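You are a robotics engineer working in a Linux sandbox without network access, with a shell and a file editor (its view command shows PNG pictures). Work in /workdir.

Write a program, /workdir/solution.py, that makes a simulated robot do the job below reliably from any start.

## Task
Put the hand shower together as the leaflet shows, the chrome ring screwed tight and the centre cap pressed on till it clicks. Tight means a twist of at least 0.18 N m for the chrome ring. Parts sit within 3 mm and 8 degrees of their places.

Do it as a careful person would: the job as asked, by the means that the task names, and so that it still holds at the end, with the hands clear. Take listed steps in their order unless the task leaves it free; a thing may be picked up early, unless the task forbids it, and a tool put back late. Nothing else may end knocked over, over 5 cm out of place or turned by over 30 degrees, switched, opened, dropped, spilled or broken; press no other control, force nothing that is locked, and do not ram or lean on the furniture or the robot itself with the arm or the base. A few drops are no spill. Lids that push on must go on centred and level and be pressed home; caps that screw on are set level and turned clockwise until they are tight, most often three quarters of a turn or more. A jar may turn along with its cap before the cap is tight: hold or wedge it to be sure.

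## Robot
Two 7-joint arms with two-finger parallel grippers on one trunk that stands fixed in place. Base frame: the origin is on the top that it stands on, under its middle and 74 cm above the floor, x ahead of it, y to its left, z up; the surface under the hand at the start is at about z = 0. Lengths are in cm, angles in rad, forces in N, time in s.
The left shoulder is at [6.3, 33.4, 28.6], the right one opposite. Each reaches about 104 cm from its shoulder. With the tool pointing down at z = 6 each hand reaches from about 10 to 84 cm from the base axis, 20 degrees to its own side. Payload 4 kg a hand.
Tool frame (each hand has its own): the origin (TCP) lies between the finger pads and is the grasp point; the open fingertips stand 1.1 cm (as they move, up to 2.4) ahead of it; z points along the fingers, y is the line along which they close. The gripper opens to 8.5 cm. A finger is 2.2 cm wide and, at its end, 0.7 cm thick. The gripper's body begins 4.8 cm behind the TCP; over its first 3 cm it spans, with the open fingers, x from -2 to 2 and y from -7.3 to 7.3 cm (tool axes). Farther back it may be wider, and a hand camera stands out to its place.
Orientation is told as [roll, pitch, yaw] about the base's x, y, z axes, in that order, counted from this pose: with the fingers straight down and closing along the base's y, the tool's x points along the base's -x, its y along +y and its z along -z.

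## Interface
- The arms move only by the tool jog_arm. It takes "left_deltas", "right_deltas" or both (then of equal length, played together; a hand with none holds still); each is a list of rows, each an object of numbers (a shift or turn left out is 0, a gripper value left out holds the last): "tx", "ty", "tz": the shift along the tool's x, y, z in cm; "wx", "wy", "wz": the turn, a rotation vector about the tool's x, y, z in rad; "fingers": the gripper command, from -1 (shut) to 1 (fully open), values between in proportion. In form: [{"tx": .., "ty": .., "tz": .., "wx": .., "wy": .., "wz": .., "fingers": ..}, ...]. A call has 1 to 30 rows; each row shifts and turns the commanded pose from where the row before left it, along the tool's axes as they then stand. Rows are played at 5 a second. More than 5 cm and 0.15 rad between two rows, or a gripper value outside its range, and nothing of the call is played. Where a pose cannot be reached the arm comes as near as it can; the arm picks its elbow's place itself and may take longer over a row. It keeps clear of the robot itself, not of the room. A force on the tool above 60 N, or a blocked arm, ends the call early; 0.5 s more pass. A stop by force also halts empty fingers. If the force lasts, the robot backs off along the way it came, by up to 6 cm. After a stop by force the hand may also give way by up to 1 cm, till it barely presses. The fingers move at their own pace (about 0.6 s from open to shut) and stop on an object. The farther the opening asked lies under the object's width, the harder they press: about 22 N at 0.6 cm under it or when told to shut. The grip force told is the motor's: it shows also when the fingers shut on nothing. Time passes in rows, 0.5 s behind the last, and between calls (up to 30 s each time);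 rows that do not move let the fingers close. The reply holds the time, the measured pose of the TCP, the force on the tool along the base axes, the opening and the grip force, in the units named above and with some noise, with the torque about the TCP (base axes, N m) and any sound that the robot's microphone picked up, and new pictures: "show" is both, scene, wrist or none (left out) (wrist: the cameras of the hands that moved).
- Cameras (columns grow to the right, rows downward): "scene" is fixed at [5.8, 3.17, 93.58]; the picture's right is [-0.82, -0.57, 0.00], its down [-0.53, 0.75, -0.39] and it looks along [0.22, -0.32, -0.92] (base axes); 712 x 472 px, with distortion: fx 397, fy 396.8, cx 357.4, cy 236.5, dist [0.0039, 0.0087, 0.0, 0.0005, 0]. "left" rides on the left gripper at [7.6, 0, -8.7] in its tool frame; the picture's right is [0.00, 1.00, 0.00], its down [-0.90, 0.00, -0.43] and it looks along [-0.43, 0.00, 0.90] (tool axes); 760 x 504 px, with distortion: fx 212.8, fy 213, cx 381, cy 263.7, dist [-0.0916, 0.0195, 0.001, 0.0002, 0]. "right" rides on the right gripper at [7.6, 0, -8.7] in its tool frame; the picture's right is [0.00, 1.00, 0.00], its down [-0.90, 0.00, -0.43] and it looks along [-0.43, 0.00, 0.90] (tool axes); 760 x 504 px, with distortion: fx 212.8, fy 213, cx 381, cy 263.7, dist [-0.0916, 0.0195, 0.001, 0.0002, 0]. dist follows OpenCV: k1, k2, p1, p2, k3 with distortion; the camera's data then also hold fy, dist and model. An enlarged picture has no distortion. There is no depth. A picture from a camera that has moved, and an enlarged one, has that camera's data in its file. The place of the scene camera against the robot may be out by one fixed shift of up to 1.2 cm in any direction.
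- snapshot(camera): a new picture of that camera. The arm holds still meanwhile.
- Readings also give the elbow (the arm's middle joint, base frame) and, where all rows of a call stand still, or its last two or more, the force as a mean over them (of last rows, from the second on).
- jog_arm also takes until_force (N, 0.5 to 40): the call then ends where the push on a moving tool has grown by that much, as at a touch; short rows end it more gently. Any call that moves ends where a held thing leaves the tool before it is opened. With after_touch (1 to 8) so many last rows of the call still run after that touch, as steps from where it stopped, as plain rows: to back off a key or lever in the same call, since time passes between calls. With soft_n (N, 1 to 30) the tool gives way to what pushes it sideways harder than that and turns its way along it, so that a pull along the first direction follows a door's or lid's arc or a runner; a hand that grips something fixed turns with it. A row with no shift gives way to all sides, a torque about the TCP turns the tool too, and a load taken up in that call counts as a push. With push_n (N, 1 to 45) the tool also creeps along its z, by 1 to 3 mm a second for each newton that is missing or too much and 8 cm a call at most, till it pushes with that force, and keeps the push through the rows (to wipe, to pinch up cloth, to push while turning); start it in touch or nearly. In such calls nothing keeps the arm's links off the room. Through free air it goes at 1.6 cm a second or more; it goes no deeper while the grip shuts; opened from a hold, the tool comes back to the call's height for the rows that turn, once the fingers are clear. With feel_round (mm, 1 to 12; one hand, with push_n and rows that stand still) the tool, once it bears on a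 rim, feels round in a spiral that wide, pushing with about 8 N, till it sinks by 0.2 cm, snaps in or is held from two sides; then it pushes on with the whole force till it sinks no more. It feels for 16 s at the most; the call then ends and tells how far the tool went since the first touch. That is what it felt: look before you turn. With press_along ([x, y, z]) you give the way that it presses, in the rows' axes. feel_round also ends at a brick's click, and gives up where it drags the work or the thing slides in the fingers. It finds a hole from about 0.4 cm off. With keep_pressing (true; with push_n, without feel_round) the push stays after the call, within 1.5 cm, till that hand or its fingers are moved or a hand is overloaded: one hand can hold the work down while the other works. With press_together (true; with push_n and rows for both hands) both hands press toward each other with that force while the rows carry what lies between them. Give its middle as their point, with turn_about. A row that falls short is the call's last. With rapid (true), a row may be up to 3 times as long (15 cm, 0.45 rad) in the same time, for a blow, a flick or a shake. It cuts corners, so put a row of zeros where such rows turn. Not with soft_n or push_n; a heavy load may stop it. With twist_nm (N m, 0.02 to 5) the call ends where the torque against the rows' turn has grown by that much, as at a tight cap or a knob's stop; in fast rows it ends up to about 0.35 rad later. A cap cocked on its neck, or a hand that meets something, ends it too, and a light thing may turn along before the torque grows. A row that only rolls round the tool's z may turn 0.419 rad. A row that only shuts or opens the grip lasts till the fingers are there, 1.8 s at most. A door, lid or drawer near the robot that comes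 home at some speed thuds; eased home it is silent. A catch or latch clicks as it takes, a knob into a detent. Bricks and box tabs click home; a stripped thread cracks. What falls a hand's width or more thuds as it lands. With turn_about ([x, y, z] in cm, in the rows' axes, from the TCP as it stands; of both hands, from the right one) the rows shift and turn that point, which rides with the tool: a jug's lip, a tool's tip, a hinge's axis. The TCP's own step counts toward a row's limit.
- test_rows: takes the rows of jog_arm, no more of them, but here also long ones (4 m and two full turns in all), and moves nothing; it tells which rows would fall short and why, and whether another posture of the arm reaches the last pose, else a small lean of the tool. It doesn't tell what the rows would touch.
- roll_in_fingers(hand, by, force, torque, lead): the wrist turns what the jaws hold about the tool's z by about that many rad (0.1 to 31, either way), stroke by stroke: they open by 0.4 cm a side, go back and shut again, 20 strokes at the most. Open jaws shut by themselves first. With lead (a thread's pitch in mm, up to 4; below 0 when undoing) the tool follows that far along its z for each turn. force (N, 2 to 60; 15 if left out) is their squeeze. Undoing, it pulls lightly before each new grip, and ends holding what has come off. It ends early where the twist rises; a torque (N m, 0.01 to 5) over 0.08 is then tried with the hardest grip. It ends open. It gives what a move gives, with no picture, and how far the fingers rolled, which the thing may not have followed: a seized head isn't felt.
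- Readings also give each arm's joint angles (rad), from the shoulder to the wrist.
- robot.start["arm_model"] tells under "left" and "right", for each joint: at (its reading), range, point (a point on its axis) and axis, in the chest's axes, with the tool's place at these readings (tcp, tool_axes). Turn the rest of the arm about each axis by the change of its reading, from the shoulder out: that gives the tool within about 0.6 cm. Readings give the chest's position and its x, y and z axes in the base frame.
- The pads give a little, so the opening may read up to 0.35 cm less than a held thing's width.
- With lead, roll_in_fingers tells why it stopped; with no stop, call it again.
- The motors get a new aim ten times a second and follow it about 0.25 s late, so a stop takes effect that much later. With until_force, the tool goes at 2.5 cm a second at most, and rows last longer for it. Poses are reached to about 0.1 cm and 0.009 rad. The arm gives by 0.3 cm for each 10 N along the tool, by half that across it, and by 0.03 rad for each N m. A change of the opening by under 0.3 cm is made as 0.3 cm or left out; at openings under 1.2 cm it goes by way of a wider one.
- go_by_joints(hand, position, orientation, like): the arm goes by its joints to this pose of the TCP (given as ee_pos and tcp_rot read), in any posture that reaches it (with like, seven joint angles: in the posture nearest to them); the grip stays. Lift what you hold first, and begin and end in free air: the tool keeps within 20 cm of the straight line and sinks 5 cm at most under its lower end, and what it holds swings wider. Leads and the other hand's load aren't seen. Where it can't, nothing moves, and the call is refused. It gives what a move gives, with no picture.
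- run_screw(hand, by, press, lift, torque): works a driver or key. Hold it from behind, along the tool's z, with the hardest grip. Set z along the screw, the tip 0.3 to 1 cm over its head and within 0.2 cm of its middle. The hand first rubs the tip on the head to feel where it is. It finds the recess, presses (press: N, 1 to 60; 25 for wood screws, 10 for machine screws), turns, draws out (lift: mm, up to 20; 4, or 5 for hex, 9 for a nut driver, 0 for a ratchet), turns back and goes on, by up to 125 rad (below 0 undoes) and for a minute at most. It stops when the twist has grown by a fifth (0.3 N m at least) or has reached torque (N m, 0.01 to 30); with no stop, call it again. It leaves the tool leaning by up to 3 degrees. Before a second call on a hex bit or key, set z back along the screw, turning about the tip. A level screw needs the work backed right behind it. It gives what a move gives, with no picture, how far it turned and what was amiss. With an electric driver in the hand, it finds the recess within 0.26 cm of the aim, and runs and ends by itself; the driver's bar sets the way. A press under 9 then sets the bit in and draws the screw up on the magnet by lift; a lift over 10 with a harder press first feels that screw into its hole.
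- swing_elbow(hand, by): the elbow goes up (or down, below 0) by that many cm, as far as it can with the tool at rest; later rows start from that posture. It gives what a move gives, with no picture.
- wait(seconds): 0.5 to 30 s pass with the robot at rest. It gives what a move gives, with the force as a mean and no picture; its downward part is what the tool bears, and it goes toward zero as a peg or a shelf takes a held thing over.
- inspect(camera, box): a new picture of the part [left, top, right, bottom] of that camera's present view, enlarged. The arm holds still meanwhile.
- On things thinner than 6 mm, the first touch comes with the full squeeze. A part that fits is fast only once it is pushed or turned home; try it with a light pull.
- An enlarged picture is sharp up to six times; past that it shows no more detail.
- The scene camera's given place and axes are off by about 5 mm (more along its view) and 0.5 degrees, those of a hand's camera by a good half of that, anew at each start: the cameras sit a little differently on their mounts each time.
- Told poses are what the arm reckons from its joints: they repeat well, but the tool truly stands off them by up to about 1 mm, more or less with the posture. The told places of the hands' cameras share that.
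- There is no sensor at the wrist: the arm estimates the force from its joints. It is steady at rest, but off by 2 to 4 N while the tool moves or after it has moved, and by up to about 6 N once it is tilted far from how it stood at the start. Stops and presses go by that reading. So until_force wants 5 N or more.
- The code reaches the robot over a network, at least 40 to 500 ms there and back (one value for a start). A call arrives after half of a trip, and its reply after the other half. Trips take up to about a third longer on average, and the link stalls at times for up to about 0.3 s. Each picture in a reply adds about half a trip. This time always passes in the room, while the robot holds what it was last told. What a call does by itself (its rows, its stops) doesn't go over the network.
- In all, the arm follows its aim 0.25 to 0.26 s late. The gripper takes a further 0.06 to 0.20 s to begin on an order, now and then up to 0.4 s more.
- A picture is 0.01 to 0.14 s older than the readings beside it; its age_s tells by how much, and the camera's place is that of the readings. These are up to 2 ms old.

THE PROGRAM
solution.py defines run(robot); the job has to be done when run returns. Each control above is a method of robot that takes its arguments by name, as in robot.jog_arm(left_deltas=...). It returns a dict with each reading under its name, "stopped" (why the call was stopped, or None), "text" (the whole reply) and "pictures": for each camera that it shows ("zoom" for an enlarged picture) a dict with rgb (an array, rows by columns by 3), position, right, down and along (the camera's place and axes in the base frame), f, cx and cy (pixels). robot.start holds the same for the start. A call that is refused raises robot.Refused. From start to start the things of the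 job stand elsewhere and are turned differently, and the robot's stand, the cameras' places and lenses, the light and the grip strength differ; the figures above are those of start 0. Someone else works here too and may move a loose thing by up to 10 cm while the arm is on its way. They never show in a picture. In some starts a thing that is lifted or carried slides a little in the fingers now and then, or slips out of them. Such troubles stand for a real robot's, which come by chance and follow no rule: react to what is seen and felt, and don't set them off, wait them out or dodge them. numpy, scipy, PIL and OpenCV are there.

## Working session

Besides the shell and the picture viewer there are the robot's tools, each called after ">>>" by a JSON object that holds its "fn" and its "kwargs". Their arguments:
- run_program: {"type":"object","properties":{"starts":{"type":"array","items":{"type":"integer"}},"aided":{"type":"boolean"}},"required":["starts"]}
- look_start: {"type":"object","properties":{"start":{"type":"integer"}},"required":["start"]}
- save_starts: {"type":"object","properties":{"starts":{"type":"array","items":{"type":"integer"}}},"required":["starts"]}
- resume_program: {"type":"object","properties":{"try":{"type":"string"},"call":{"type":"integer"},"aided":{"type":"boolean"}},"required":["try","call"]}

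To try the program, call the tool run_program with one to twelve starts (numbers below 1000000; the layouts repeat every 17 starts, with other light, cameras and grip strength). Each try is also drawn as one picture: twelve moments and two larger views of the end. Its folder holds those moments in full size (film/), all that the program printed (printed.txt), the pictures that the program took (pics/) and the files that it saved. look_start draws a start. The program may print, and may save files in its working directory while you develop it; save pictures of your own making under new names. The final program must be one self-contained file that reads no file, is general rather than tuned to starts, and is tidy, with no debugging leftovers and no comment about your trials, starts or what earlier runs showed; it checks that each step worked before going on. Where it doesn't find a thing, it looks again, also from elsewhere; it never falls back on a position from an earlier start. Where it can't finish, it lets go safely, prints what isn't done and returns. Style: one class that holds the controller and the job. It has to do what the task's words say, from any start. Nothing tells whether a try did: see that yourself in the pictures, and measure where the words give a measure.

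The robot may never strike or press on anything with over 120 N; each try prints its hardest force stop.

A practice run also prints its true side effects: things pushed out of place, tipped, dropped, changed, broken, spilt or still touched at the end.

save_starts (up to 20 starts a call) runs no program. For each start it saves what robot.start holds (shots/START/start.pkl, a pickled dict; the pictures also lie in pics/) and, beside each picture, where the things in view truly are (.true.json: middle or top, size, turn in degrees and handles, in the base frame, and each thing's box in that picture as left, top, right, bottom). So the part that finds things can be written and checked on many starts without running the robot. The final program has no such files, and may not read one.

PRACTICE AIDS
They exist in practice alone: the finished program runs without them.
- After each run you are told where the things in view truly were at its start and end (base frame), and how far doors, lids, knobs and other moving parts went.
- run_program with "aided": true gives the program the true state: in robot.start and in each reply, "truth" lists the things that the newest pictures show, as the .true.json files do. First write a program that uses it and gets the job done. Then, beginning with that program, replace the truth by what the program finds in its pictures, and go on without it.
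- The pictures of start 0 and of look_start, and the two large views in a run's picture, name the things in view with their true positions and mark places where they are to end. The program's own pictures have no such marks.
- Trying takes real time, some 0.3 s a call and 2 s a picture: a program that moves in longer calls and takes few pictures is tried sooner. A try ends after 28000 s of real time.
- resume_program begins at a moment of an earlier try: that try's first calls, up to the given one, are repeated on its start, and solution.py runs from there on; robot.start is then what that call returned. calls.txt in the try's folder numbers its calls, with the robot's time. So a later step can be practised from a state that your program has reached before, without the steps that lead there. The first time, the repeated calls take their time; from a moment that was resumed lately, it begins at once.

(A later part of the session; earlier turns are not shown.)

```bash
cd /workdir && sed -n 330,720p main.py
```

```text
        behind = (points - foot) @ unit(away)
        beside = abs((points - foot) @ unit(away + np.pi / 2)) - LEAFLET_HALF_WIDTH
        over = np.max([points[..., 2] * np.cos(LEAFLET_SLOPE) - behind * np.sin(LEAFLET_SLOPE),
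                       points[..., 2] - LEAFLET_HEIGHT, behind - LEAFLET_DEPTH], 0)
        leaflet = np.where((beside > 0) & (over > 0), np.hypot(beside, over), np.maximum(beside, over))
        return np.minimum(leaflet, self.wall[0] - points @ unit(self.wall[1]))

    def clearance(self, hand, poses, opening=None, skip=(), other=None):
        """The least room that the arm has at each pose. `other` is a body of the other arm."""
        centres, radii, slack = self.body(hand, poses, opening)
        cylinders = self.obstacles(skip, hand)
        beside = length(centres[..., None, :2] - cylinders[:, :2]) - cylinders[:, 2]
        over = centres[..., None, 2] - cylinders[:, 3]
        things = np.hypot(np.maximum(beside, 0), np.maximum(over, 0)) + np.minimum(np.maximum(beside, over), 0)
        gaps = np.minimum(things.min(2), self.room_distance(centres) - 1.0)
        gaps = np.minimum(gaps, centres[..., 2] + np.where(radii > 2.95, 0.5, 6))
        sideways = np.sin(poses[:, 4]) * np.sin(poses[:, 3] - bearing(poses[:, :3] - self.shoulder[hand]))
        gaps[:, ELBOW] -= 18 * abs(sideways)  # a hand that leans sideways swings the elbow out
        least = np.min([slack, (gaps - radii).min(1),
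                        *(length((poses - spot) * POSE_SCALE) - 3 for spot in self.stuck[hand])], 0)
        return least if other is None else np.minimum(least, self.apart((centres, radii), other).min(1))

    @staticmethod
    def apart(one, other):
        """The room between two arms, for each pose of the one and each pose of the other."""
        gaps = [(length(one[0][:, :, None] - centres) - one[1][:, None] - other[1]).min((1, 2)) for centres in other[0]]
        return np.array(gaps).T - 1.0

    def route(self, hand, goal, other=None):
        """The corners of a safe way to the goal, and whether it is free. A load is kept low.
        The best of a few plain ways is taken; if that is tight, it is bent at random till it is not."""
        start, shoulder = self.aim[hand], self.shoulder[hand]
        middle = unit((bearing(start[:3] - shoulder) + bearing(goal[:3] - shoulder)) / 2)
        ways = [[goal]]
        for height in {start[2], goal[2], start[2] + 3, 13, 20, 33}:
            up, over = raised(start, height - start[2]), raised(goal, height - goal[2])
            if height >= min(start[2], goal[2]):
                vias = [np.array([*(shoulder + far * middle)[:2], *(up + over)[2:] / 2]) for far in (33, 45, 58)]
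                ways += [[up, over, goal], [up, 0.3 * up + 0.7 * over, goal]] + [[up, via, over, goal] for via in vias]

        def judged(way):
            poses = self.around(hand, [start, *way], 2.5, 0.2)
            room = self.clearance(hand, poses, other=other)
            cost = risk(room - 1) + 0.3 + 0.15 * bool(self.held[hand]) * poses[:, 2]
            margin = room.min() - min(room[0] - 1, room[-1] - 1, 0)
            return SimpleNamespace(way=way, poses=poses, cost=cost.sum(), margin=margin)

        best = min(map(judged, ways), key=lambda choice: choice.cost)
        for _ in range(300):
            if best.margin > 0.5:
                break
            way = best.way if len(best.way) == 6 else best.poses[np.linspace(0, len(best.poses) - 1, 7).astype(int)[1:]]
            change, first = np.zeros((6, 5)), self.random.integers(4)
            change[first:first + 2] = self.random.normal(size=(2, 5)) * [3, 3, 3, 0.5, 0]
            best = min(best, judged(way + change), key=lambda choice: choice.cost)
        return best.way, best.margin > -0.5

    def travel(self, hand, goal, then=()):
        """Takes the hand to the goal. An idle other arm steps out of that way and off the poses `then`."""
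        other = OTHER[hand]
        if not self.held[other]:
            self.mind_elbow(other, self.aim[other][None])
            poses = self.around(hand, [self.aim[hand], *self.route(hand, goal)[0], *then], 7, 0.6)
            needed = self.body(hand, poses)
            if self.apart(needed, self.body(other, self.aim[other][None])).min() < 2:
                for pose in self.parking(other, needed):
                    if self.cross(other, pose):
                        break
        if not self.cross(hand, goal):
            raise RuntimeError(f'no free way for the {hand} hand')

    def cross(self, hand, goal):
        """Goes to the goal if there is a free way past the other arm, and tells whether there is."""
        way, free = self.route(hand, goal, self.body(OTHER[hand], self.aim[OTHER[hand]][None]))
        poses = self.around(hand, [self.aim[hand], *way], 3.0 if self.held[hand] else 4.0)
        while free:
            count = self.mind_elbow(hand, poses)
            if not len(poses):
                break
            self.glide(hand, poses[:count])
            poses = poses[count:]
        return free

    def mind_elbow(self, hand, poses):
        """The elbow drifts aside as the hand turns. Raises it again if it has drifted far or toward the wall,
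        and returns how many of the poses can be played before it needs another look."""
        planned = self.body(hand, np.vstack([self.aim[hand], poses[:12]]))[0][:, ELBOW]
        room, elbow = self.room_distance(planned), np.array(self.state[hand + '_elbow'], float)
        drift = room[0] - self.room_distance(elbow)
        if length(elbow - planned[0]) > 6 or drift > 1 and room[:6].min() - drift < 18:
            self.straighten(hand)
            drift = room[0] - self.room_distance(np.array(self.state[hand + '_elbow'], float))
        safe = room[1:] - drift - np.arange(len(room) - 1) > 11
        return max(np.append(safe, False).argmin(), 2)

    def straighten(self, hand):
        """Brings the arm back to the posture that the plans count on: elbow up, no twist in either link."""
        pose, shoulder = self.aim[hand], self.shoulder[hand]
        bearable = np.pi if pose[2] > 15 else 0.05 * pose[2]  # more twist would swing the hand near the table
        if abs(self.state[hand + '_joint angles'][2]) > min(bearable, 0.6):
            self.state.update(self.robot.swing_elbow(hand=hand, by=30))
        if 0.08 < abs(self.state[hand + '_joint angles'][2]) < bearable and abs(pose[4]) < 0.65:
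            wrist, elbow = self.body(hand, pose[None])[0][0, [WRIST, ELBOW]]
            azimuth = bearing(wrist - shoulder)
            tilts = [np.arctan2(link @ unit(azimuth), link[2]) for link in (elbow - shoulder, wrist - elbow)]
            like = [-SIDE[hand] * azimuth, tilts[0], 0, tilts[1] - tilts[0], 0, np.pi - tilts[1],
                    SIDE[hand] * (azimuth - pose[3])]
            with suppress(self.robot.Refused):
                self.state.update(self.robot.go_by_joints(hand=hand, position=self.state[hand + '_ee_pos'],
                                                          orientation=self.state[hand + '_tcp_rot'],
                                                          like=[float(angle) for angle in like]))
                self.resync(hand, turned=True)

    def parking(self, hand, keep_off):
        """Poses in which an idle arm is out of the way, one for each direction from its shoulder, best first."""
        outward = np.arange(-0.6, 1.7, 0.25)
        turn, far, height, heading = grid(outward, (30, 38, 47), (14, 22, 32), (-1.5, 0, 1.5)).T
        spots = self.shoulder[hand] + far[:, None] * unit(SIDE[hand] * turn)
        poses = np.column_stack([spots[:, :2], height, SIDE[hand] * turn + heading, 0 * turn])
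        cost = risk((self.clearance(hand, poses, other=keep_off) - 2) / 2) + 2 * abs(turn - 0.4)
        cost += 0.05 * (far - height) + 0.2 * abs(poses[:, 3] - self.aim[hand][3]) + self.random.random(len(poses))
        order = np.argsort(cost)
        return poses[order[np.sort(np.unique(turn[order], return_index=True)[1])]]

    # ------------------------------------------------------------------ seeing

    @staticmethod
    def view(picture):
        return SimpleNamespace(rgb=picture['rgb'], position=np.array(picture['position'], float),
                               axes=np.column_stack([picture['right'], picture['down'], picture['along']]),
                               focal=np.array([picture['f'], picture.get('fy', picture['f'])]),
                               middle=np.array([picture['cx'], picture['cy']]), dist=picture.get('dist', [0] * 5))

    @staticmethod
    def corrected(view, error):
        return SimpleNamespace(**{**vars(view), 'position': view.position + view.axes @ error[:3],
                                  'axes': view.axes @ Rotation.from_rotvec(error[3:6]).as_matrix()})

    @staticmethod
    def project(view, points):
        """Pixels of points; far outside the picture for those the camera faces away from."""
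        rays = (points - view.position) @ view.axes
        flat = rays[..., :2] / np.maximum(rays[..., 2:], 1e-3)
        square = (flat ** 2).sum(-1, keepdims=True)
        bent = flat * (1 + view.dist[0] * square + view.dist[1] * square ** 2)
        return np.where(square < 9, view.middle + view.focal * bent, -1e4)

    @staticmethod
    def unproject(view, pixels, height):
        """The points at that height behind pixels of an enlarged picture."""
        rays = np.append((pixels - view.middle) / view.focal, np.ones_like(pixels[..., :1]), -1) @ view.axes.T
        return view.position + rays * ((height - view.position[2]) / rays[..., 2])[..., None]

    def sample(self, view, image, points, border=cv2.BORDER_REPLICATE):
        pixels = self.project(view, points).astype(np.float32)
        return cv2.remap(image, pixels[..., 0], pixels[..., 1], cv2.INTER_LINEAR, borderMode=border)

    def from_above(self, view, image, middle, half, cell, border=cv2.BORDER_REPLICATE):
        """The level plane through `middle` as a map with rows along x, and the points of that map."""
        steps = np.arange(-round(half / cell), round(half / cell) + 1) * cell
        points = (grid(steps, steps, [0]) + middle[:3]).reshape(len(steps), len(steps), 3)
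        blur = 0.4 * cell * view.focal[0] / length(middle[:3] - view.position)
        return self.sample(view, cv2.GaussianBlur(image, None, max(blur, 0.7)), points, border), points

    @staticmethod
    def tones(view):
        return np.log(view.rgb.astype(np.float32) + 12)

    @staticmethod
    def colours(view):
        """Masks of the colours that tell the parts, the leaflet and the table apart."""
        rgb = cv2.GaussianBlur(view.rgb.astype(np.float32), None, 1.0) + 4
        light, red, yellow = np.log(rgb.mean(-1)), np.log(rgb[..., 0] / rgb[..., 1]), np.log(rgb[..., 1] / rgb[..., 2])
        dark = (red + yellow < 0.28) & (light < 4.9) | (light < 3.2)
        return {'wood': (red > 0.1) & (yellow > 0.05) & (red + yellow > 0.28) & (light > 3.2),
                'white': (abs(red) + abs(yellow) < 0.24) & (light > 4.75),
                'dark': dark,
                'black': dark & (light < np.median(light) - 0.35),
                'grey': abs(red) + abs(yellow) < 0.28,
                'blue': (red < -0.08) & (yellow < -0.08),
                'green': (red < -0.1) & (yellow > 0.08),
                'red': (red - yellow > 0.35) & (light > 3.2),
                'orange': rgb @ [2, -1, -1] > 1.4 * np.median(rgb @ [2, -1, -1]) + 18}

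    def shoot(self, hand, box):
        """An enlarged picture, with the tool's position and axes at that moment."""
        view = self.view(self.robot.inspect(camera=hand, box=[int(side) for side in box])['pictures']['zoom'])
        axes = view.axes @ self.mount[hand][1].T
        view.tool = view.position - axes @ self.mount[hand][0], axes
        return self.corrected(view, self.camera_error.get(hand, np.zeros(6)))

    def close_up(self, hand, point, radius):
        """An enlarged picture of all that lies within the radius of a point."""
        position, axes = self.measured(hand)
        camera = self.view(self.robot.start['pictures'][hand])
        camera.position, camera.axes = position + axes @ self.mount[hand][0], axes @ self.mount[hand][1]
        pixels = self.project(camera, point[:3] + radius * unit(np.arange(12) * np.pi / 6))
        size = np.array(camera.rgb.shape[1::-1])
        half = np.minimum(np.maximum(np.ptp(pixels, axis=0) / 2 + 4, size / 12), size / 2)
        middle = np.clip((pixels.max(0) + pixels.min(0)) / 2, half, size - half)
        return self.shoot(hand, [*middle - half, *middle + half])

    @staticmethod
    def rim_points(view, part, middle):
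        """Points on a part's round edges from the middle of its top, and the way across each edge."""
        points, normals, sight = [], [], view.position - middle[:3]
        for radius, depth in part.rims:
            across = unit(np.linspace(0, 2 * np.pi, int(40 + 25 * radius), endpoint=False))
            if depth > 0.5:
                across = across[across @ unit(bearing(sight)) > 0.3]
            spread = part.bulge * abs(across @ sight - radius) / sight[2] * (1 if radius >= part.radius else -1)
            points.append((radius + spread[:, None]) * across - [0, 0, depth])
            normals.append(across)
        return np.concatenate(points), np.concatenate(normals)

    def edge_field(self, view, image, middle, half, cell):
        """A map of the level plane: the doubled direction of its edges as numbers of a size up to 1, and its points."""
        flat, points = self.from_above(view, image, middle, half, cell)
        slope_x, slope_y = np.gradient(cv2.GaussianBlur(flat, None, 1.0), axis=(0, 1))
        field = ((slope_x + 1j * slope_y) ** 2).sum(2)
        return field / (abs(field) + (0.016 + 0.2 * cell) ** 2), points

    def likeness(self, view, image, part, middle, search, cell):
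        """For the points around `middle`: how much the edges there run like the part's rims (up to 1)."""
        offsets, normals = self.rim_points(view, part, middle)
        offsets = self.unproject(view, self.project(view, middle + offsets), middle[2]) - middle
        ways = np.exp(2j * bearing(normals))
        if cell > 0.1:  # from afar the wheel's vanes show better than its hub
            offsets = np.concatenate([offsets, *(distance * normals for distance in part.vanes)])
            ways = np.concatenate([ways, *(-ways for _ in part.vanes)])
        margin = int(abs(offsets).max() / cell) + 2
        field, points = self.edge_field(view, image, middle, search + margin * cell, cell)
        stencil = np.zeros((2 * margin + 1,) * 2, np.complex64)
        np.add.at(stencil, tuple(np.rint(offsets[:, :2] / cell).astype(int).T + margin), ways)
        score = sum(cv2.matchTemplate(np.float32(half(field)), np.float32(half(stencil)), cv2.TM_CCORR)
                    for half in (np.real, np.imag))
        return score / len(offsets), points[margin:-margin, margin:-margin]

    def match(self, view, image, part, guess, search):
        """Where within `search` of the guess the part fits best, and how well."""
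        cell = max(0.02, (search + part.radius) / 130, 0.7 * length(guess - view.position) / view.focal[0])
        score, points = self.likeness(view, image, part, guess, search, min(cell, 0.1))
        return points[np.unravel_index(score.argmax(), score.shape)], score.max()

    def refine(self, view, image, part, middle):
        """Fits the part's rims to the edges next to them."""
        image = cv2.GaussianBlur(image, None, 1.0)
        pixel = length(middle - view.position) / view.focal[0]
        offsets, normals = self.rim_points(view, part, middle)
        for window in (0.06 + 1.5 * pixel, 0.03 + 1.5 * pixel):
            steps = np.linspace(-window, window, 41)
            lines = (middle + offsets)[:, None] + normals[:, None] * steps[:, None]
            slope = length(np.gradient(cv2.GaussianBlur(self.sample(view, image, lines), (9, 1), 0), axis=1))
            peak, strength = slope.argmax(1), slope.max(1) * pixel / (steps[1] - steps[0])
            weight = np.minimum(strength / 0.04, 1) * (peak > 2) * (peak < 38)
            edges = self.project(view, lines[np.arange(len(lines)), peak])

            flat = self.unproject(view, edges, middle[2] + offsets[:, 2])[:, :2]
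            fit = least_squares(lambda centre: weight * (length(flat - centre) - length(offsets[:, :2])),
                                middle[:2], loss='soft_l1', f_scale=pixel / 2)
            middle = np.append(fit.x, middle[2])
        return middle

    def marks_turn(self, view, image, part, middle):
        """Which way the part's spots point, or None if they do not show."""
        turns = np.radians(np.arange(360.0))
        contrast, scale = np.zeros(360), view.focal[0] / length(middle - view.position)
        for distance, count, size in part.marks:
            soft = cv2.GaussianBlur(image, None, max(0.5 * size * scale, 0.5))
            circle = self.sample(view, soft, middle + distance * unit(turns[None]))[0]
            odd = (circle - np.median(circle, 0)) @ ([1, 0, -0.1] if part.name == WHEEL else [-1 / 3] * 3)
            for spot in range(count):
                contrast += np.roll(odd, -round(360 * spot / count)) / count / len(part.marks)
        return turns[contrast.argmax()] if contrast.max() > 0.08 else None

    def measure(self, view, part, guess, search, least=0.45, strict=False):
        """The place of a part near the guess and at its height. None if it fits worse than `least`, or
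        if `strict` and its colour or its marks do not show or its hollow does."""
        image = self.tones(view)
        middle, score = self.match(view, image, part, guess[:3], search)
        if score < least:
            return None
        middle = self.refine(view, image, part, middle)
        turn = self.marks_turn(view, image, part, middle) if part.marks else guess[3]
        if strict and (turn is None or self.shows_colour(view, part, middle) < 0.15):
            return None
        if strict and part.hollow:
            underside = describe(part.name, part.radius, part.height, None, [(part.hollow, 0)])
            if self.match(view, image, underside, middle, 0.15)[1] > 0.6:
                return None
        if turn is not None and part.name == DISC:
            hole = self.measure(view, HOLE, np.append(middle + HOLE_OFFSET * unit(turn), 0), 0.5)
            turn = turn if hole is None else bearing(hole[:3] - middle)
        return np.append(middle, guess[3] if turn is None else guess[3] + wrap(turn - guess[3], part.period))

    def on_or_off_rack(self, view, part, guess, search):
        """The guess at the height that fits the picture best."""
        if part.name not in (SEAL, PLATE):
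            return guess
        tries = [self.unproject(view, self.project(view, guess[:3]), part.height + z) for z in (RACK_TOP, 0)]
        on, off = (self.match(view, self.tones(view), part, point, search)[1] for point in tries)
        return np.append(tries[int(off > on + 0.03)], guess[3])

    def shows_colour(self, view, part, place):
        """The share of a part's top that has its colour."""
        points = place[:3] + part.radius * np.linspace(0.3, 0.9, 8)[:, None, None] * unit(np.arange(48) * np.pi / 24)
        return self.sample(view, np.float32(self.colours(view)[part.colour]), points).mean() if part.colour else 1

    def lies_flat(self, views, part, guess, search):
        """The place of a part if all the views show it top up, level, and at the height of the guess."""
        seen = [self.measure(view, part, guess, search, 0.5, True) for view in views]
        if any(place is None for place in seen) or np.ptp(seen, axis=0)[:2].max() > 0.25:
            return None
        return np.append(np.mean(seen, 0)[:3], seen[-1][3])

    def silhouette(self, view, part, poses):
        """For each pose of a part (centre, axis): pixels on the edges that the view would show, and the way
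        out of the part at each, as long as that piece of edge. Last, for each: 1 if the edge runs across that way,
        -1 if it runs along it."""
        circle, front = np.arange(24) * np.pi / 12, np.linspace(-1.3, 1.3, 11)
        rims = [rim for rim in (*part.rims, (part.hollow, 0)) if rim[0] and rim[1] < 0.5]
        edges = [grid([radius], circle, [0.5 - depth / part.height], [0], [1]) for radius, depth in rims]
        outline = max(part.vanes or [part.radius])
        edges += [grid(part.vanes, circle, [0.5], [0], [-1]), grid([outline], front, [-0.5], [0], [not part.vanes]),
                  grid([part.width / 2 if part.vanes else outline], [-1.57, 1.57], front[::2] / 4, [1], [1])]
        radius, angle, level, upright, run = np.vstack(edges).T[..., None]
        centre, sight = poses[:, None, :3], view.position - poses[:, None, :3]
        axis = poses[:, None, 3:] * np.sign((sight * poses[:, None, 3:]).sum(-1, keepdims=True))
        aside = normalised(np.cross(axis, sight))
        out = np.cos(angle) * np.cross(aside, axis) + np.sin(angle) * aside
        points = centre + radius * out + level * part.height * axis
        along = np.where(upright, 0.55 * part.height * axis, radius * np.cross(axis, out))
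        pixels = self.project(view, points)
        across = (self.project(view, points + 0.02 * along) - pixels) @ [1j, -1]
        outward = (pixels - self.project(view, centre)) @ [1, 1j] * np.where(radius > radius.min(), 1, -1)[:, 0]
        return pixels, across * np.sign((across * outward.conj()).real), run[:, 0]

    def pose_in_space(self, views, part, guess, eye):
        """How well a part that lies anyhow, on the line from the eye to the guess, fits the views, its centre
        and its axis. Random poses are bred against less and less blurred maps of the edges and of its tint."""
        cell, maps = 0.035, []
        for view in views:
            shrink = min(length(guess - view.position) / view.focal[0] / cell, 1)
            image = np.dstack([self.tones(view), self.colours(view)[part.tint]])
            image = cv2.resize(image, None, None, shrink, shrink, cv2.INTER_AREA)
            down, right = np.gradient(cv2.GaussianBlur(image, None, 1.0), axis=(0, 1))
            field = ((right + 1j * down) ** 2)[..., :3].sum(2)
            field = np.dstack([field.real, field.imag]) / (abs(field)[..., None] + 0.0005)
            field -= cv2.GaussianBlur(field, None, 1.2 / cell)  # takes out the grain of the wood
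            maps.append((shrink, np.float32(np.dstack([field, right[..., 3], down[..., 3]]))))
        known = np.array([self.outline(name)[0] for name in self.place])
        poses = self.random.normal(size=(14000, 6)) * [0.5 + 0.3 * part.radius, 0.5 + 0.3 * part.radius, 0, 1, 1, 1]
        heights = extent(part, normalised(poses[:, 3:])[:, 2:]) + 7 * self.random.random((len(poses), 1)) ** 3
        poses[:, :3] += guess + (heights - guess[2]) * (eye - guess) / (eye - guess)[2]
        for blur in np.geomspace(0.26 * np.sqrt(part.radius), 0.03, 13) / cell:
            poses[:, 3:] = normalised(poses[:, 3:])
            taken = (length(poses[:, None, :2] - known[:, :2]) < 0.5) & (poses[:, 2:3] < known[:, 3] - 0.2)
            score = -1.0 * (taken.any(1) & (abs(poses[:, 5]) > 0.95) | (poses[:, 2] < extent(part, poses[:, 5]) - 0.5))
            for view, (shrink, image) in zip(views, maps):
                pixels, across, run = self.silhouette(view, part, poses)
                found = cv2.remap(cv2.GaussianBlur(image, None, blur), np.float32((pixels + 0.5) * shrink - 0.5),
                                  None, cv2.INTER_LINEAR)
                way = np.exp(-1j * np.angle(across))
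                edge = (found[..., :2] @ [1, 1j] * way ** 2).real * np.hypot(1, blur / 2)
                tint = -(found[..., 2:] @ [1, 1j] * way).real * np.hypot(1, blur) * 2.5
                score += np.average(np.minimum(run * edge, 1) + tint, 1, abs(across) + 1e-9) / len(views)
            best = poses[np.argsort(-score)[:150]]
            change = self.random.standard_t(2, (1500, 6)) * 0.6 * blur * cell / np.repeat([1, part.radius], 3)
            poses = np.vstack([best, np.tile(best, (10, 1)) + change])
        return score.max(), best[0, :3], best[0, 3:]

    def top_end(self, views, part, centre, axis):
        """The axis, pointed out of the part's top. The view that best faces an end tells which end that is."""
        if part.name in REVERSIBLE:
            return axis * np.copysign(1, axis[2])
        view = max(views, key=lambda view: abs(normalised(view.position - centre) @ axis))
        axis = axis * np.sign((view.position - centre) @ axis)
        frame = Rotation.align_vectors([axis], [[0, 0, 1]])[0].as_matrix()
        facing = SimpleNamespace(**{**vars(view), 'position': (view.position - centre) @ frame,
                                    'axes': frame.T @ view.axes})
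        top = self.measure(facing, part, np.array([0, 0, part.height / 2, 0]), 0.4, 0.55, True)
        return -axis if top is None else axis

    def hidden_by_leaflet(self, view, points):
        sight = points[..., None, :] + (view.position - points[..., None, :]) * np.linspace(0, 1, 30)[:, None]
        return self.room_distance(sight).min(-1) < 0.5

    def candidates(self, view, part, least, fallen=False):
        """Up to three spots that look like a part in shape and colour, best first.
        A part that has fallen may lie on other things."""
        taken = [(place[:2], PARTS[name].radius + fallen * (1 - part.radius)) for name, place in self.place.items()
```

```bash
cd /workdir && sed -n 720,1060p main.py
```

```text
        taken = [(place[:2], PARTS[name].radius + fallen * (1 - part.radius)) for name, place in self.place.items()
                 if not (fallen and name == HANDLE)]
        cell, height = 0.125, part.height + RACK_TOP * (part.name in (SEAL, PLATE))
        middle = self.unproject(view, np.array(view.rgb.shape[1::-1]) / 2, height)
        search = 0.9 * length(middle - view.position)
        score, points = self.likeness(view, self.tones(view), part, middle, search, cell)
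        if fallen or part.colour:
            mask = np.float32(self.colours(view)[part.tint if fallen else part.colour])
            size = int(1.6 * part.radius / cell) | 1
            share = cv2.blur(self.sample(view, mask, points, cv2.BORDER_CONSTANT), (size, size))
            score += 0.7 * share / (share + 0.06) - 0.5 if fallen else 0.4 * np.minimum(2 * share, 1) - 0.4
        score[np.min([length(points - shoulder * [1, 1, 0]) for shoulder in self.shoulder.values()], 0) > 95] = 0
        found = []
        for _ in range(15):
            point = points[np.unravel_index(score.argmax(), score.shape)]
            if score.max() < least or len(found) == 3:
                break
            score[length(points - point) < 2] = 0
            if all(length(point[:2] - spot) > far for spot, far in taken) and not self.hidden_by_leaflet(view, point):
                found.append(np.append(point, 0))
        return found

    def shaft_turn(self, view, head):
        """The handle's turn, from its shaft: a band of lengthwise edges with wood on both sides. None if there is none."""
        cell, reach, turns = 0.125, 20, np.radians(np.arange(0, 360, 0.5))
        field, points = self.edge_field(view, self.tones(view), np.array([*head[:2], 1.25]), reach, cell)
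        wood = self.sample(view, np.float32(self.colours(view)['wood']), points)

        def band(image, *aside):
            offsets = grid(-np.arange(5, 17.5, 0.5), np.linspace(*aside, 9)) @ [1, 1j] * np.exp(1j * turns)[:, None]
            return image[tuple(np.rint((half(offsets) + reach) / cell).astype(int) for half in (np.real, np.imag))].mean(1)

        edges = -(band(field, -1.3, 1.3) * np.exp(-2j * turns)).real
        score = edges * (1 - band(wood, -1.3, 1.3)) * np.sqrt(0.2 + band(wood, -3.2, -1.3) * band(wood, 1.3, 3.2))
        return turns[score.argmax()] if score.max() > 0.15 else None

    def scan(self, hand, names, least):
        """Looks for parts in what the hand's camera sees from where it is."""
        view = self.shoot(hand, CLEAR_VIEW)
        for name in names:
            part = self.top if name == HANDLE else PARTS[name]
            for guess in self.candidates(view, part, least - 0.42):
                close = self.close_up(hand, guess, part.radius + 2)
                place = self.measure(close, part, self.on_or_off_rack(close, part, guess, 1.5), 1.5, least, True)
                if place is not None:
                    self.place[name] = place
                    break
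        if HANDLE in names and HANDLE in self.place:
            head = self.place.pop(HANDLE)
            turn = self.shaft_turn(self.shoot(self.overlook(head), CLEAR_VIEW), head)
            if turn is not None:
                self.place[HANDLE] = np.array([*head[:2], PARTS[HANDLE].height, turn])

    def overlook(self, spot, distance=38, slant=0.0, unlike=()):
        """Brings a free hand's camera to look at a spot on the table, that much from aside, and returns that hand.
        It keeps away from where the views `unlike` were taken."""
        choices, stands = [], grid(np.arange(12) * np.pi / 6, (0, 0.3, 0.6), (-slant, slant))
        for hand in [hand for hand in SIDE if not self.held[hand]]:
            sight = self.mount[hand][0] + distance * (stands[:, 2:] * [0, 1, 0] + [-0.09, 0, 1])
            poses = self.unwound(hand, holding(np.array([*spot[:2], 0, 0]), np.hstack([sight, stands[:, :2]])))
            eyes = poses[:, :3] + tool_axes(poses) @ self.mount[hand][0]
            cost = risk(self.clearance(hand, poses, OPEN) - 1) + (5 + 60 * slant) * poses[:, 4]
            cost += 0.03 * length((poses - self.aim[hand])[:, :3]) + 0.5 * abs(poses[:, 3] - self.aim[hand][3])
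            cost += self.random.random(len(poses)) + sum(20 * np.exp(-length(eyes - view.position) / 8) for view in unlike)
            choices.append((cost.min(), hand, poses[cost.argmin()]))
        cost, hand, pose = min(choices, key=lambda choice: choice[0])
        if slant and cost > 80:
            raise RuntimeError('there is no room for a close look')
        self.travel(hand, pose)
        if self.state[hand + '_width'] < OPEN - 0.5:
            self.set_fingers(hand, OPEN)
        return hand

    def survey_spots(self):
        return [spot for spot in SURVEY_SPOTS if np.append(spot, 0) @ unit(self.wall[1]) < self.wall[0] - 12]

    def find(self, names, near=()):
        """Looks for parts that lie flat, around the spots `near`, then all over the table, twice."""
        before = {name: self.place.pop(name) for name in names if name in self.place}
        try:
            for least, spot in [(least, spot) for least in (0.74, 0.6) for spot in (*near, *self.survey_spots())]:
                missing = [name for name in names if name not in self.place]
                if missing:
                    self.scan(self.overlook(spot), missing, least)
            if not all(name in self.place for name in names):
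                raise RuntimeError('not found: ' + ', '.join(name for name in names if name not in self.place))
        finally:
            self.place = {**before, **self.place}

    def find_handle(self):
        self.find([HANDLE], [self.place.get(HANDLE, self.trail)])

    def seek(self, name):
        """Looks for a lost part where it was last handled, then all over the table.
        Returns its centre and its axis, however it lies, and close views of it."""
        part, fits = PARTS[name], [(0,)]
        for spot in (self.trail, *self.survey_spots()):
            wide = self.shoot(self.overlook(spot), CLEAR_VIEW)
            for guess in self.candidates(wide, part, 0.12, fallen=True):
                middle, views = np.array([*guess[:2], 2.5]), []
                with suppress(RuntimeError):
                    while len(views) < 3:
                        views.append(self.close_up(self.overlook(middle, 22, 0.45, views), middle, 7))
                for _ in range(3 * (len(views) > 1)):
                    fits.append((*self.pose_in_space(views, part, guess[:3], wide.position), views))
                    if fits[-1][0] > part.sure:
                        return fits[-1][1:]
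        best = max(fits, key=lambda fit: fit[0])
        if best[0] < 0.8 * part.sure:
            raise RuntimeError(f'not found: {name}')
        return best[1:]

    def map_room(self, views):
        """Finds the leaflet and the wall, both as pale against the wooden table."""
        cell, reach, levels = 0.5, 110, (0, 3, 6, 9, 12)
        maps = []
        for view in views:
            masks = self.colours(view)
            image = np.float32(np.dstack([masks['white'], masks['wood'], ~masks['wood']]))
            maps.append([self.from_above(view, image, np.array([0, 0, z]), reach, cell, cv2.BORDER_CONSTANT)[0]
                         for z in levels])
        maps = np.array(maps)

        def contrast(level, pale, wood, layer=0):
            a, b = (np.rint((np.clip(p[..., :2], -reach, reach) + reach) / cell).astype(int) for p in (pale, wood))
            return (maps[:, level, a[..., 0], a[..., 1], layer] * maps[:, level, b[..., 0], b[..., 1], 1]).sum(0).mean(-1)

        def leaflet_score(poses, gap):
            foot, back, side = poses[:, None] * [1, 1, 0], unit(poses[:, 2:]), unit(poses[:, 2:] + np.pi / 2)
            bottom = foot + np.linspace(-1, 1, 14)[:, None] * (LEAFLET_HALF_WIDTH - gap) * side
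            score = 4 * contrast(0, bottom + gap * back, bottom - gap * back)
            outward = np.array([[1], [-1]]) * side
            for level, z in list(enumerate(levels))[1:]:
                edge = foot + z / np.tan(LEAFLET_SLOPE) * back + LEAFLET_HALF_WIDTH * outward
                score += contrast(level, edge - gap * outward, edge + gap * outward)
            return score / 8

        poses = grid(np.arange(20, 80, 2.0), np.arange(-50, 51, 2.0), np.arange(-2.1, 2.11, 0.1))
        best = poses[leaflet_score(poses, 2.5).argmax()]
        poses = best + grid(np.arange(-3, 3.1, 0.3), np.arange(-3, 3.1, 0.3), np.arange(-0.12, 0.121, 0.02))
        score = leaflet_score(poses, 1.5) + leaflet_score(poses, 0.6)
        x, y, away = poses[score.argmax()]
        self.leaflet = np.array([x, y, 0]), away

        walls = grid(np.arange(30, 110, 0.5), away + np.arange(-0.2, 0.21, 0.01))
        back, side = unit(walls[:, 1:]), unit(walls[:, 1:] + np.pi / 2)
        behind = walls[:, 0] - back[:, 0] @ self.leaflet[0] - LEAFLET_HALF_WIDTH * abs(np.sin(walls[:, 1] - away))
        room = walls[:, 0] - np.max([back[:, 0] @ shoulder for shoulder in self.shoulder.values()], 0)
        possible = (behind > LEAFLET_DEPTH - 1) & (behind < LEAFLET_DEPTH + 12) & (room > 10)
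        line = walls[:, :1, None] * back + np.arange(-100, 101, 2.0)[:, None] * side
        edge = sum(contrast(0, line + gap * back, line - gap * back, 2) for gap in (0.5, 1.5, 4)) / 3
        self.wall = walls[(2 * possible + edge - 0.001 * behind - 0.002 * np.minimum(room, 20)).argmax()]
        return score.max()

    def survey(self):
        """Finds the leaflet, the wall and all parts."""
        views = [self.view(picture) for picture in self.robot.start['pictures'].values()]
        for spot in SURVEY_SPOTS:
            if self.map_room(views) > 2.7:
                break
            hand = self.overlook(spot)
            views.append(self.view(self.robot.snapshot(camera=hand)['pictures'][hand]))
        self.find(SEARCH_ORDER)
        self.rack = [self.place[name][:2] for name in (SEAL, PLATE) if self.place[name][2] > RACK_TOP]

    def calibrate(self, hand):
        """Finds how the hand's camera truly sits, from pictures of one large part from several sides."""
        def stations(name):
            back, height, turn = np.array([(*stand, turn) for turn in np.arange(-2.4, 2.5, 0.6)
                                           for stand in ((0, 4), (7.6, 9), (3, 18))]).T
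            heading = bearing(self.place[name][:3] - self.shoulder[hand]) + turn
            poses = np.column_stack([self.place[name][:3] - back[:, None] * unit(heading), heading, 0 * heading])
            poses[:, 2] = np.maximum(poses[:, 2] + height, 5.5)
            free = (self.clearance(hand, poses, OPEN) > 1).reshape(-1, 3).all(1)
            poses = poses.reshape(-1, 3, 5)[free]
            return poses[np.linspace(0, len(poses) - 1, 3).astype(int)] if len(poses) else poses

        targets = {name: stations(name) for name in (DISC, CHAMBER, PLATE)}
        name = max(targets, key=lambda name: np.ptp(targets[name][..., 3]) if len(targets[name]) else -1)
        poses = [pose for index, group in enumerate(targets[name]) for pose in group[::1 if index % 2 else -1]]
        self.camera_error[hand], views = np.zeros(6), []
        for pose in poses:
            self.travel(hand, pose)
            views.append(self.close_up(hand, self.place[name], 3.8))
        self.lift(hand, 3)

        def misfit(values):
            points = [self.unproject(self.corrected(view, values), pixel, place[2]) for view, pixel in sightings]
            return np.append((np.array(points)[:, :2] - values[6:]) / 0.03, values[:6] / ([0.3] * 3 + [0.005] * 3))

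        place, error = self.place[name].copy(), np.zeros(6)
        for spare in (len(views) // 2, 1):
            seen = [self.measure(self.corrected(view, error), PARTS[name], place, 1.4) for view in views]
            sightings = [(view, self.project(self.corrected(view, error), spot[:3]))
                         for view, spot in zip(views, seen) if spot is not None]
            if len(sightings) < max(len(views) - spare, 3):
                break
            fit = least_squares(misfit, np.append(error, place[:2]))
            error, place[:2] = fit.x[:6], fit.x[6:]
            if spare == 1 and abs(fit.fun).max() < 5:
                self.camera_error[hand], self.place[name] = error, place
                return
        self.find([name], [place])
        raise RuntimeError(f'the pictures of the {hand} camera do not agree')

    # ------------------------------------------------------- choosing how to hold

    @staticmethod
    def grips(name, along=(7.5, 9.5, 11.5), leans=np.arange(-3, 6) * 0.15):
        """All ways to take a part; the handle is taken that far along its shaft."""
        part = PARTS[name]
        headings = {HANDLE: np.arange(2) * np.pi, WHEEL: (np.arange(8) + 0.5) * np.pi / 4}
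        offsets = {HANDLE: along, SEAL: (-2.6, 2.6)}
        heading, lean, offset = grid(headings.get(name, np.arange(24) * np.pi / 12), leans,
                                     offsets.get(name, [0])).T
        cos, sin = np.cos(lean), np.sin(lean)
        ahead = offset * np.cos(heading) * (name == HANDLE) - sin
        up = part.height - part.bite - 1.1 * abs(sin)
        return np.column_stack([ahead * cos + up * sin, offset * (name == SEAL),
                                ahead * sin - up * cos + fingertip(part.width), heading, lean])

    @staticmethod
    def seats(name, handle):
        """The places on the head where a part may end."""
        part = PARTS[name]
        x, y, _ = handle[:3] + (name == STRAINER) * HOLE_OFFSET * unit(handle[3])
        return grid([x], [y], [part.seat + part.height], handle[3] + np.arange(0, 2 * np.pi - 0.01, part.period))

    def looking_down(self, hand, poses, head):
        """The poses raised and shifted so that the camera is right over the head."""
        poses = raised(poses, HOVER)
        poses[..., :2] = (head[:3] - tool_axes(poses) @ self.mount[hand][0])[..., :2]
        return poses

    def effort(self, hand, name, poses, head=None):
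        """How awkward each of the poses is for taking or leaving a part; with `head`, the poses are over it."""
        shape, poses = poses.shape[:-1], self.unwound(hand, poses.reshape(-1, 5))
        needed = [poses, raised(poses, HOVER)] + ([] if head is None else [self.looking_down(hand, poses, head)])
        skip = (name,) if head is None else (name, HANDLE)
        cost = risk(np.min([self.clearance(hand, each, PARTS[name].width + FINGER_PLAY, skip) for each in needed], 0))
        cost += 0.2 * abs(poses[:, 3] - bearing(poses[:, :3] - self.shoulder[hand]))
        if head is not None:
            cost += 200 * (abs(poses[:, 4]) > 0.16) + 200 * (name == STRAINER) * abs(np.sin(poses[:, 3] - head[3]))
        return cost.reshape(shape)

    def cheapest(self, name, poses, awkward, grips, goals, head=None):
        """The best way to take a part at one of the poses and leave it at one of the goals, in the grip that goes
        with that pose: its cost, the hand, the index of the pose, and the goal."""
        choices, way = [], 0.02 * length((goals[:, :2] - poses[:, :2].mean(0)))[:, None]
        for hand in SIDE:
            cost = self.effort(hand, name, poses) + awkward + 0.02 * length((poses - self.aim[hand])[:, :3])
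            best = np.argsort(cost + 200 * (head is not None) * (abs(grips[:, 4]) > 0.16))[:24]
            cost = cost[best] + self.effort(hand, name, holding(goals[:, None], grips[best]), head) + way
            goal, index = np.unravel_index(cost.argmin(), cost.shape)
            choices.append((cost.min(), hand, best[index], goals[goal]))
        return min(choices, key=lambda choice: choice[0])

    def plan(self, name, goals, head=None):
        """The cost, hand, grip and goal of the best way to bring a part that lies flat to one of the goals."""
        grips = self.grips(name)
        awkward = (20 if name in (SEAL, PLATE) else 10) * abs(grips[:, 4]) + 2 * (grips[:, 4] != 0)
        awkward += (name == HANDLE) * (length(grips[:, :3]) - 7.5) / 2
        cost, hand, index, goal = self.cheapest(name, holding(self.place[name], grips), awkward, grips, goals, head)
        return cost, hand, grips[index], goal

    def rescue_plan(self, name, centre, axis):
        """The cost, hand, pose, grip and goal of the best way to take a part that lies askew and lay it on the table.
        It is taken across a level diameter, the seal ring by its wall. The change of lean between taking and
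        leaving turns its top up, or as far that way as the hand can lean."""
        part = PARTS[name]
        heading, lean, side = grid(bearing(axis) + np.arange(24) * np.pi / 12, np.arange(-4, 6) * 0.15,
                                   (-2.7, 2.7) if name == SEAL else [0]).T
        closing = unit(heading + np.pi / 2)
        tips = centre + side[:, None] * normalised(closing - (closing @ axis)[:, None] * 0.999 * axis)
        awkward = 2 * (tips[:, 2].max() - tips[:, 2]) + 40 * (name != SEAL) * abs(closing @ axis)
        tips += np.clip(1.8 * np.sin(lean), -0.7, 0.7)[:, None] * unit(heading)
        tips[:, 2] = np.maximum(tips[:, 2] - 0.5, 0.03) + 1.1 * abs(np.sin(lean))
        poses = np.column_stack([tips, heading, lean])
        poses[:, :3] -= fingertip(part.width) * tool_axes(poses)[..., 2]

        tilt = wrap(np.arctan2(unit(heading) @ axis, axis[2]) - 1) + 1
        ends = np.column_stack([np.zeros((len(lean), 4)), np.clip(lean + tilt * (name != SEAL), -0.6, 1.4)])
        awkward += 40 * (name != SEAL) * abs(lean + tilt - ends[:, 4]) + 12 * lean ** 2 + 4 * ends[:, 4] ** 2
        up = tool_axes(ends)[:, 2]
        was_up = (tool_axes(poses) @ up[..., None])[..., 0]
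        level = abs(was_up @ axis).clip(0, 1)
        under = part.radius * np.sqrt(1 - level ** 2) + part.height / 2 * level
        heights = np.max([under - ((centre - poses[:, :3]) * was_up).sum(1), 10 * ends[:, 4] - 9.6,
                          abs(up) @ [1.1, 0, fingertip(part.width)]], 0)
        ends[:, :3] = (part.height - heights - 0.2)[:, None] * up
        awkward += 3 * self.random.random(len(lean))
        cost, hand, index, goal = self.cheapest(name, poses, awkward, ends, self.free_places(name, 12))
        return cost - awkward[index], hand, self.unwound(hand, poses[index]), ends[index], goal

    def screw_plan(self, handle):
        """The cost, the turning hand, its first and last pose in a stroke, and the other hand's grip on the shaft."""
        choices, grips = [], self.grips(HANDLE, (11, 13.5, 16))
        upright = next(grip for grip in self.grips(RING) if not grip[3:].any())
        for hand, holder in OTHER.items():
            turns = bearing(handle[:3] - self.shoulder[hand]) + np.linspace(2.7, -2.7, 19)
            sweep = holding(grid(handle[:1], handle[1:2], [PARTS[RING].seat + PARTS[RING].height], turns), upright)
            holds = self.body(holder, self.unwound(holder, holding(handle, grips)), 3)
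            room = np.min([np.minimum(self.apart(self.body(hand, poses, 7.4), holds),
                                      self.clearance(hand, poses, 7.4, (HANDLE, RING))[:, None])
                           for poses in (sweep, raised(sweep, HOVER))], 0)
            hold_cost = self.effort(holder, HANDLE, holding(handle, grips)) + 2 * abs(grips[:, 4])
            for count in (4, 7, 10):
                cost = risk(np.array([room[first:first + count + 1].min(0) for first in range(19 - count)]) - 0.5)
                cost += hold_cost + 10 / count
                first, grip = np.unravel_index(cost.argmin(), cost.shape)
                choices.append((cost.min(), hand, sweep[[first, first + count]], grips[grip]))
        return min(choices, key=lambda choice: choice[0])

    def work_cost(self, handle):
        """How awkward the job is with the handle at this place."""
        grips = self.grips(STRAINER)
        poses = holding(self.seats(STRAINER, handle)[:, None], grips[~grips[:, 3:].any(1)])
        return self.screw_plan(handle)[0] + min(self.effort(hand, STRAINER, poses, handle).min() for hand in SIDE)

    def free_places(self, name, count):
        """Places on the table that are clear of everything and in easy reach of both arms, best first."""
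        turns = np.arange(12) * np.pi / 6
        places = grid(np.arange(20, 58, 4), np.arange(-24, 25, 4), [PARTS[name].height], turns[:12 if name == HANDLE else 1])
        outlines, others = np.array([self.outline(name, place) for place in places]), self.obstacles((name,))
        free = (length(outlines[:, :, None, :2] - others[:, :2]) - others[:, 2] - outlines[..., 2:3]).min((1, 2))
        free = np.minimum(free, self.room_distance(outlines[..., :3] * [1, 1, 0] + [0, 0, 8]).min(1) - 5)
        reach = np.array([length(places[:, :2] - shoulder[:2]) for shoulder in self.shoulder.values()])
        near = self.place.get(name, self.trail)[:2]
        cost = risk(free / 2 - 1) + (((reach - 47) / 15) ** 4).sum(0) + 0.02 * length(places[:, :2] - near)
        best = places[np.argsort(cost)[:count]]
        return best if name == HANDLE else np.array([place + [0, 0, 0, turn] for place in best for turn in turns])

    # ---------------------------------------------------------------- handling

    def sight(self, hand, name, place):
        """The place of a part that should lie right under the hand."""
        part = PARTS[name]
        view = self.close_up(hand, place, part.radius + 1.6)
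        seen = self.measure(view, part, self.on_or_off_rack(view, part, place, 1.4), 1.4, 0.6)
        if seen is None or abs(seen[3] - place[3]) > 0.25:
            raise RuntimeError(f'the {name} is no longer where it was seen')
```

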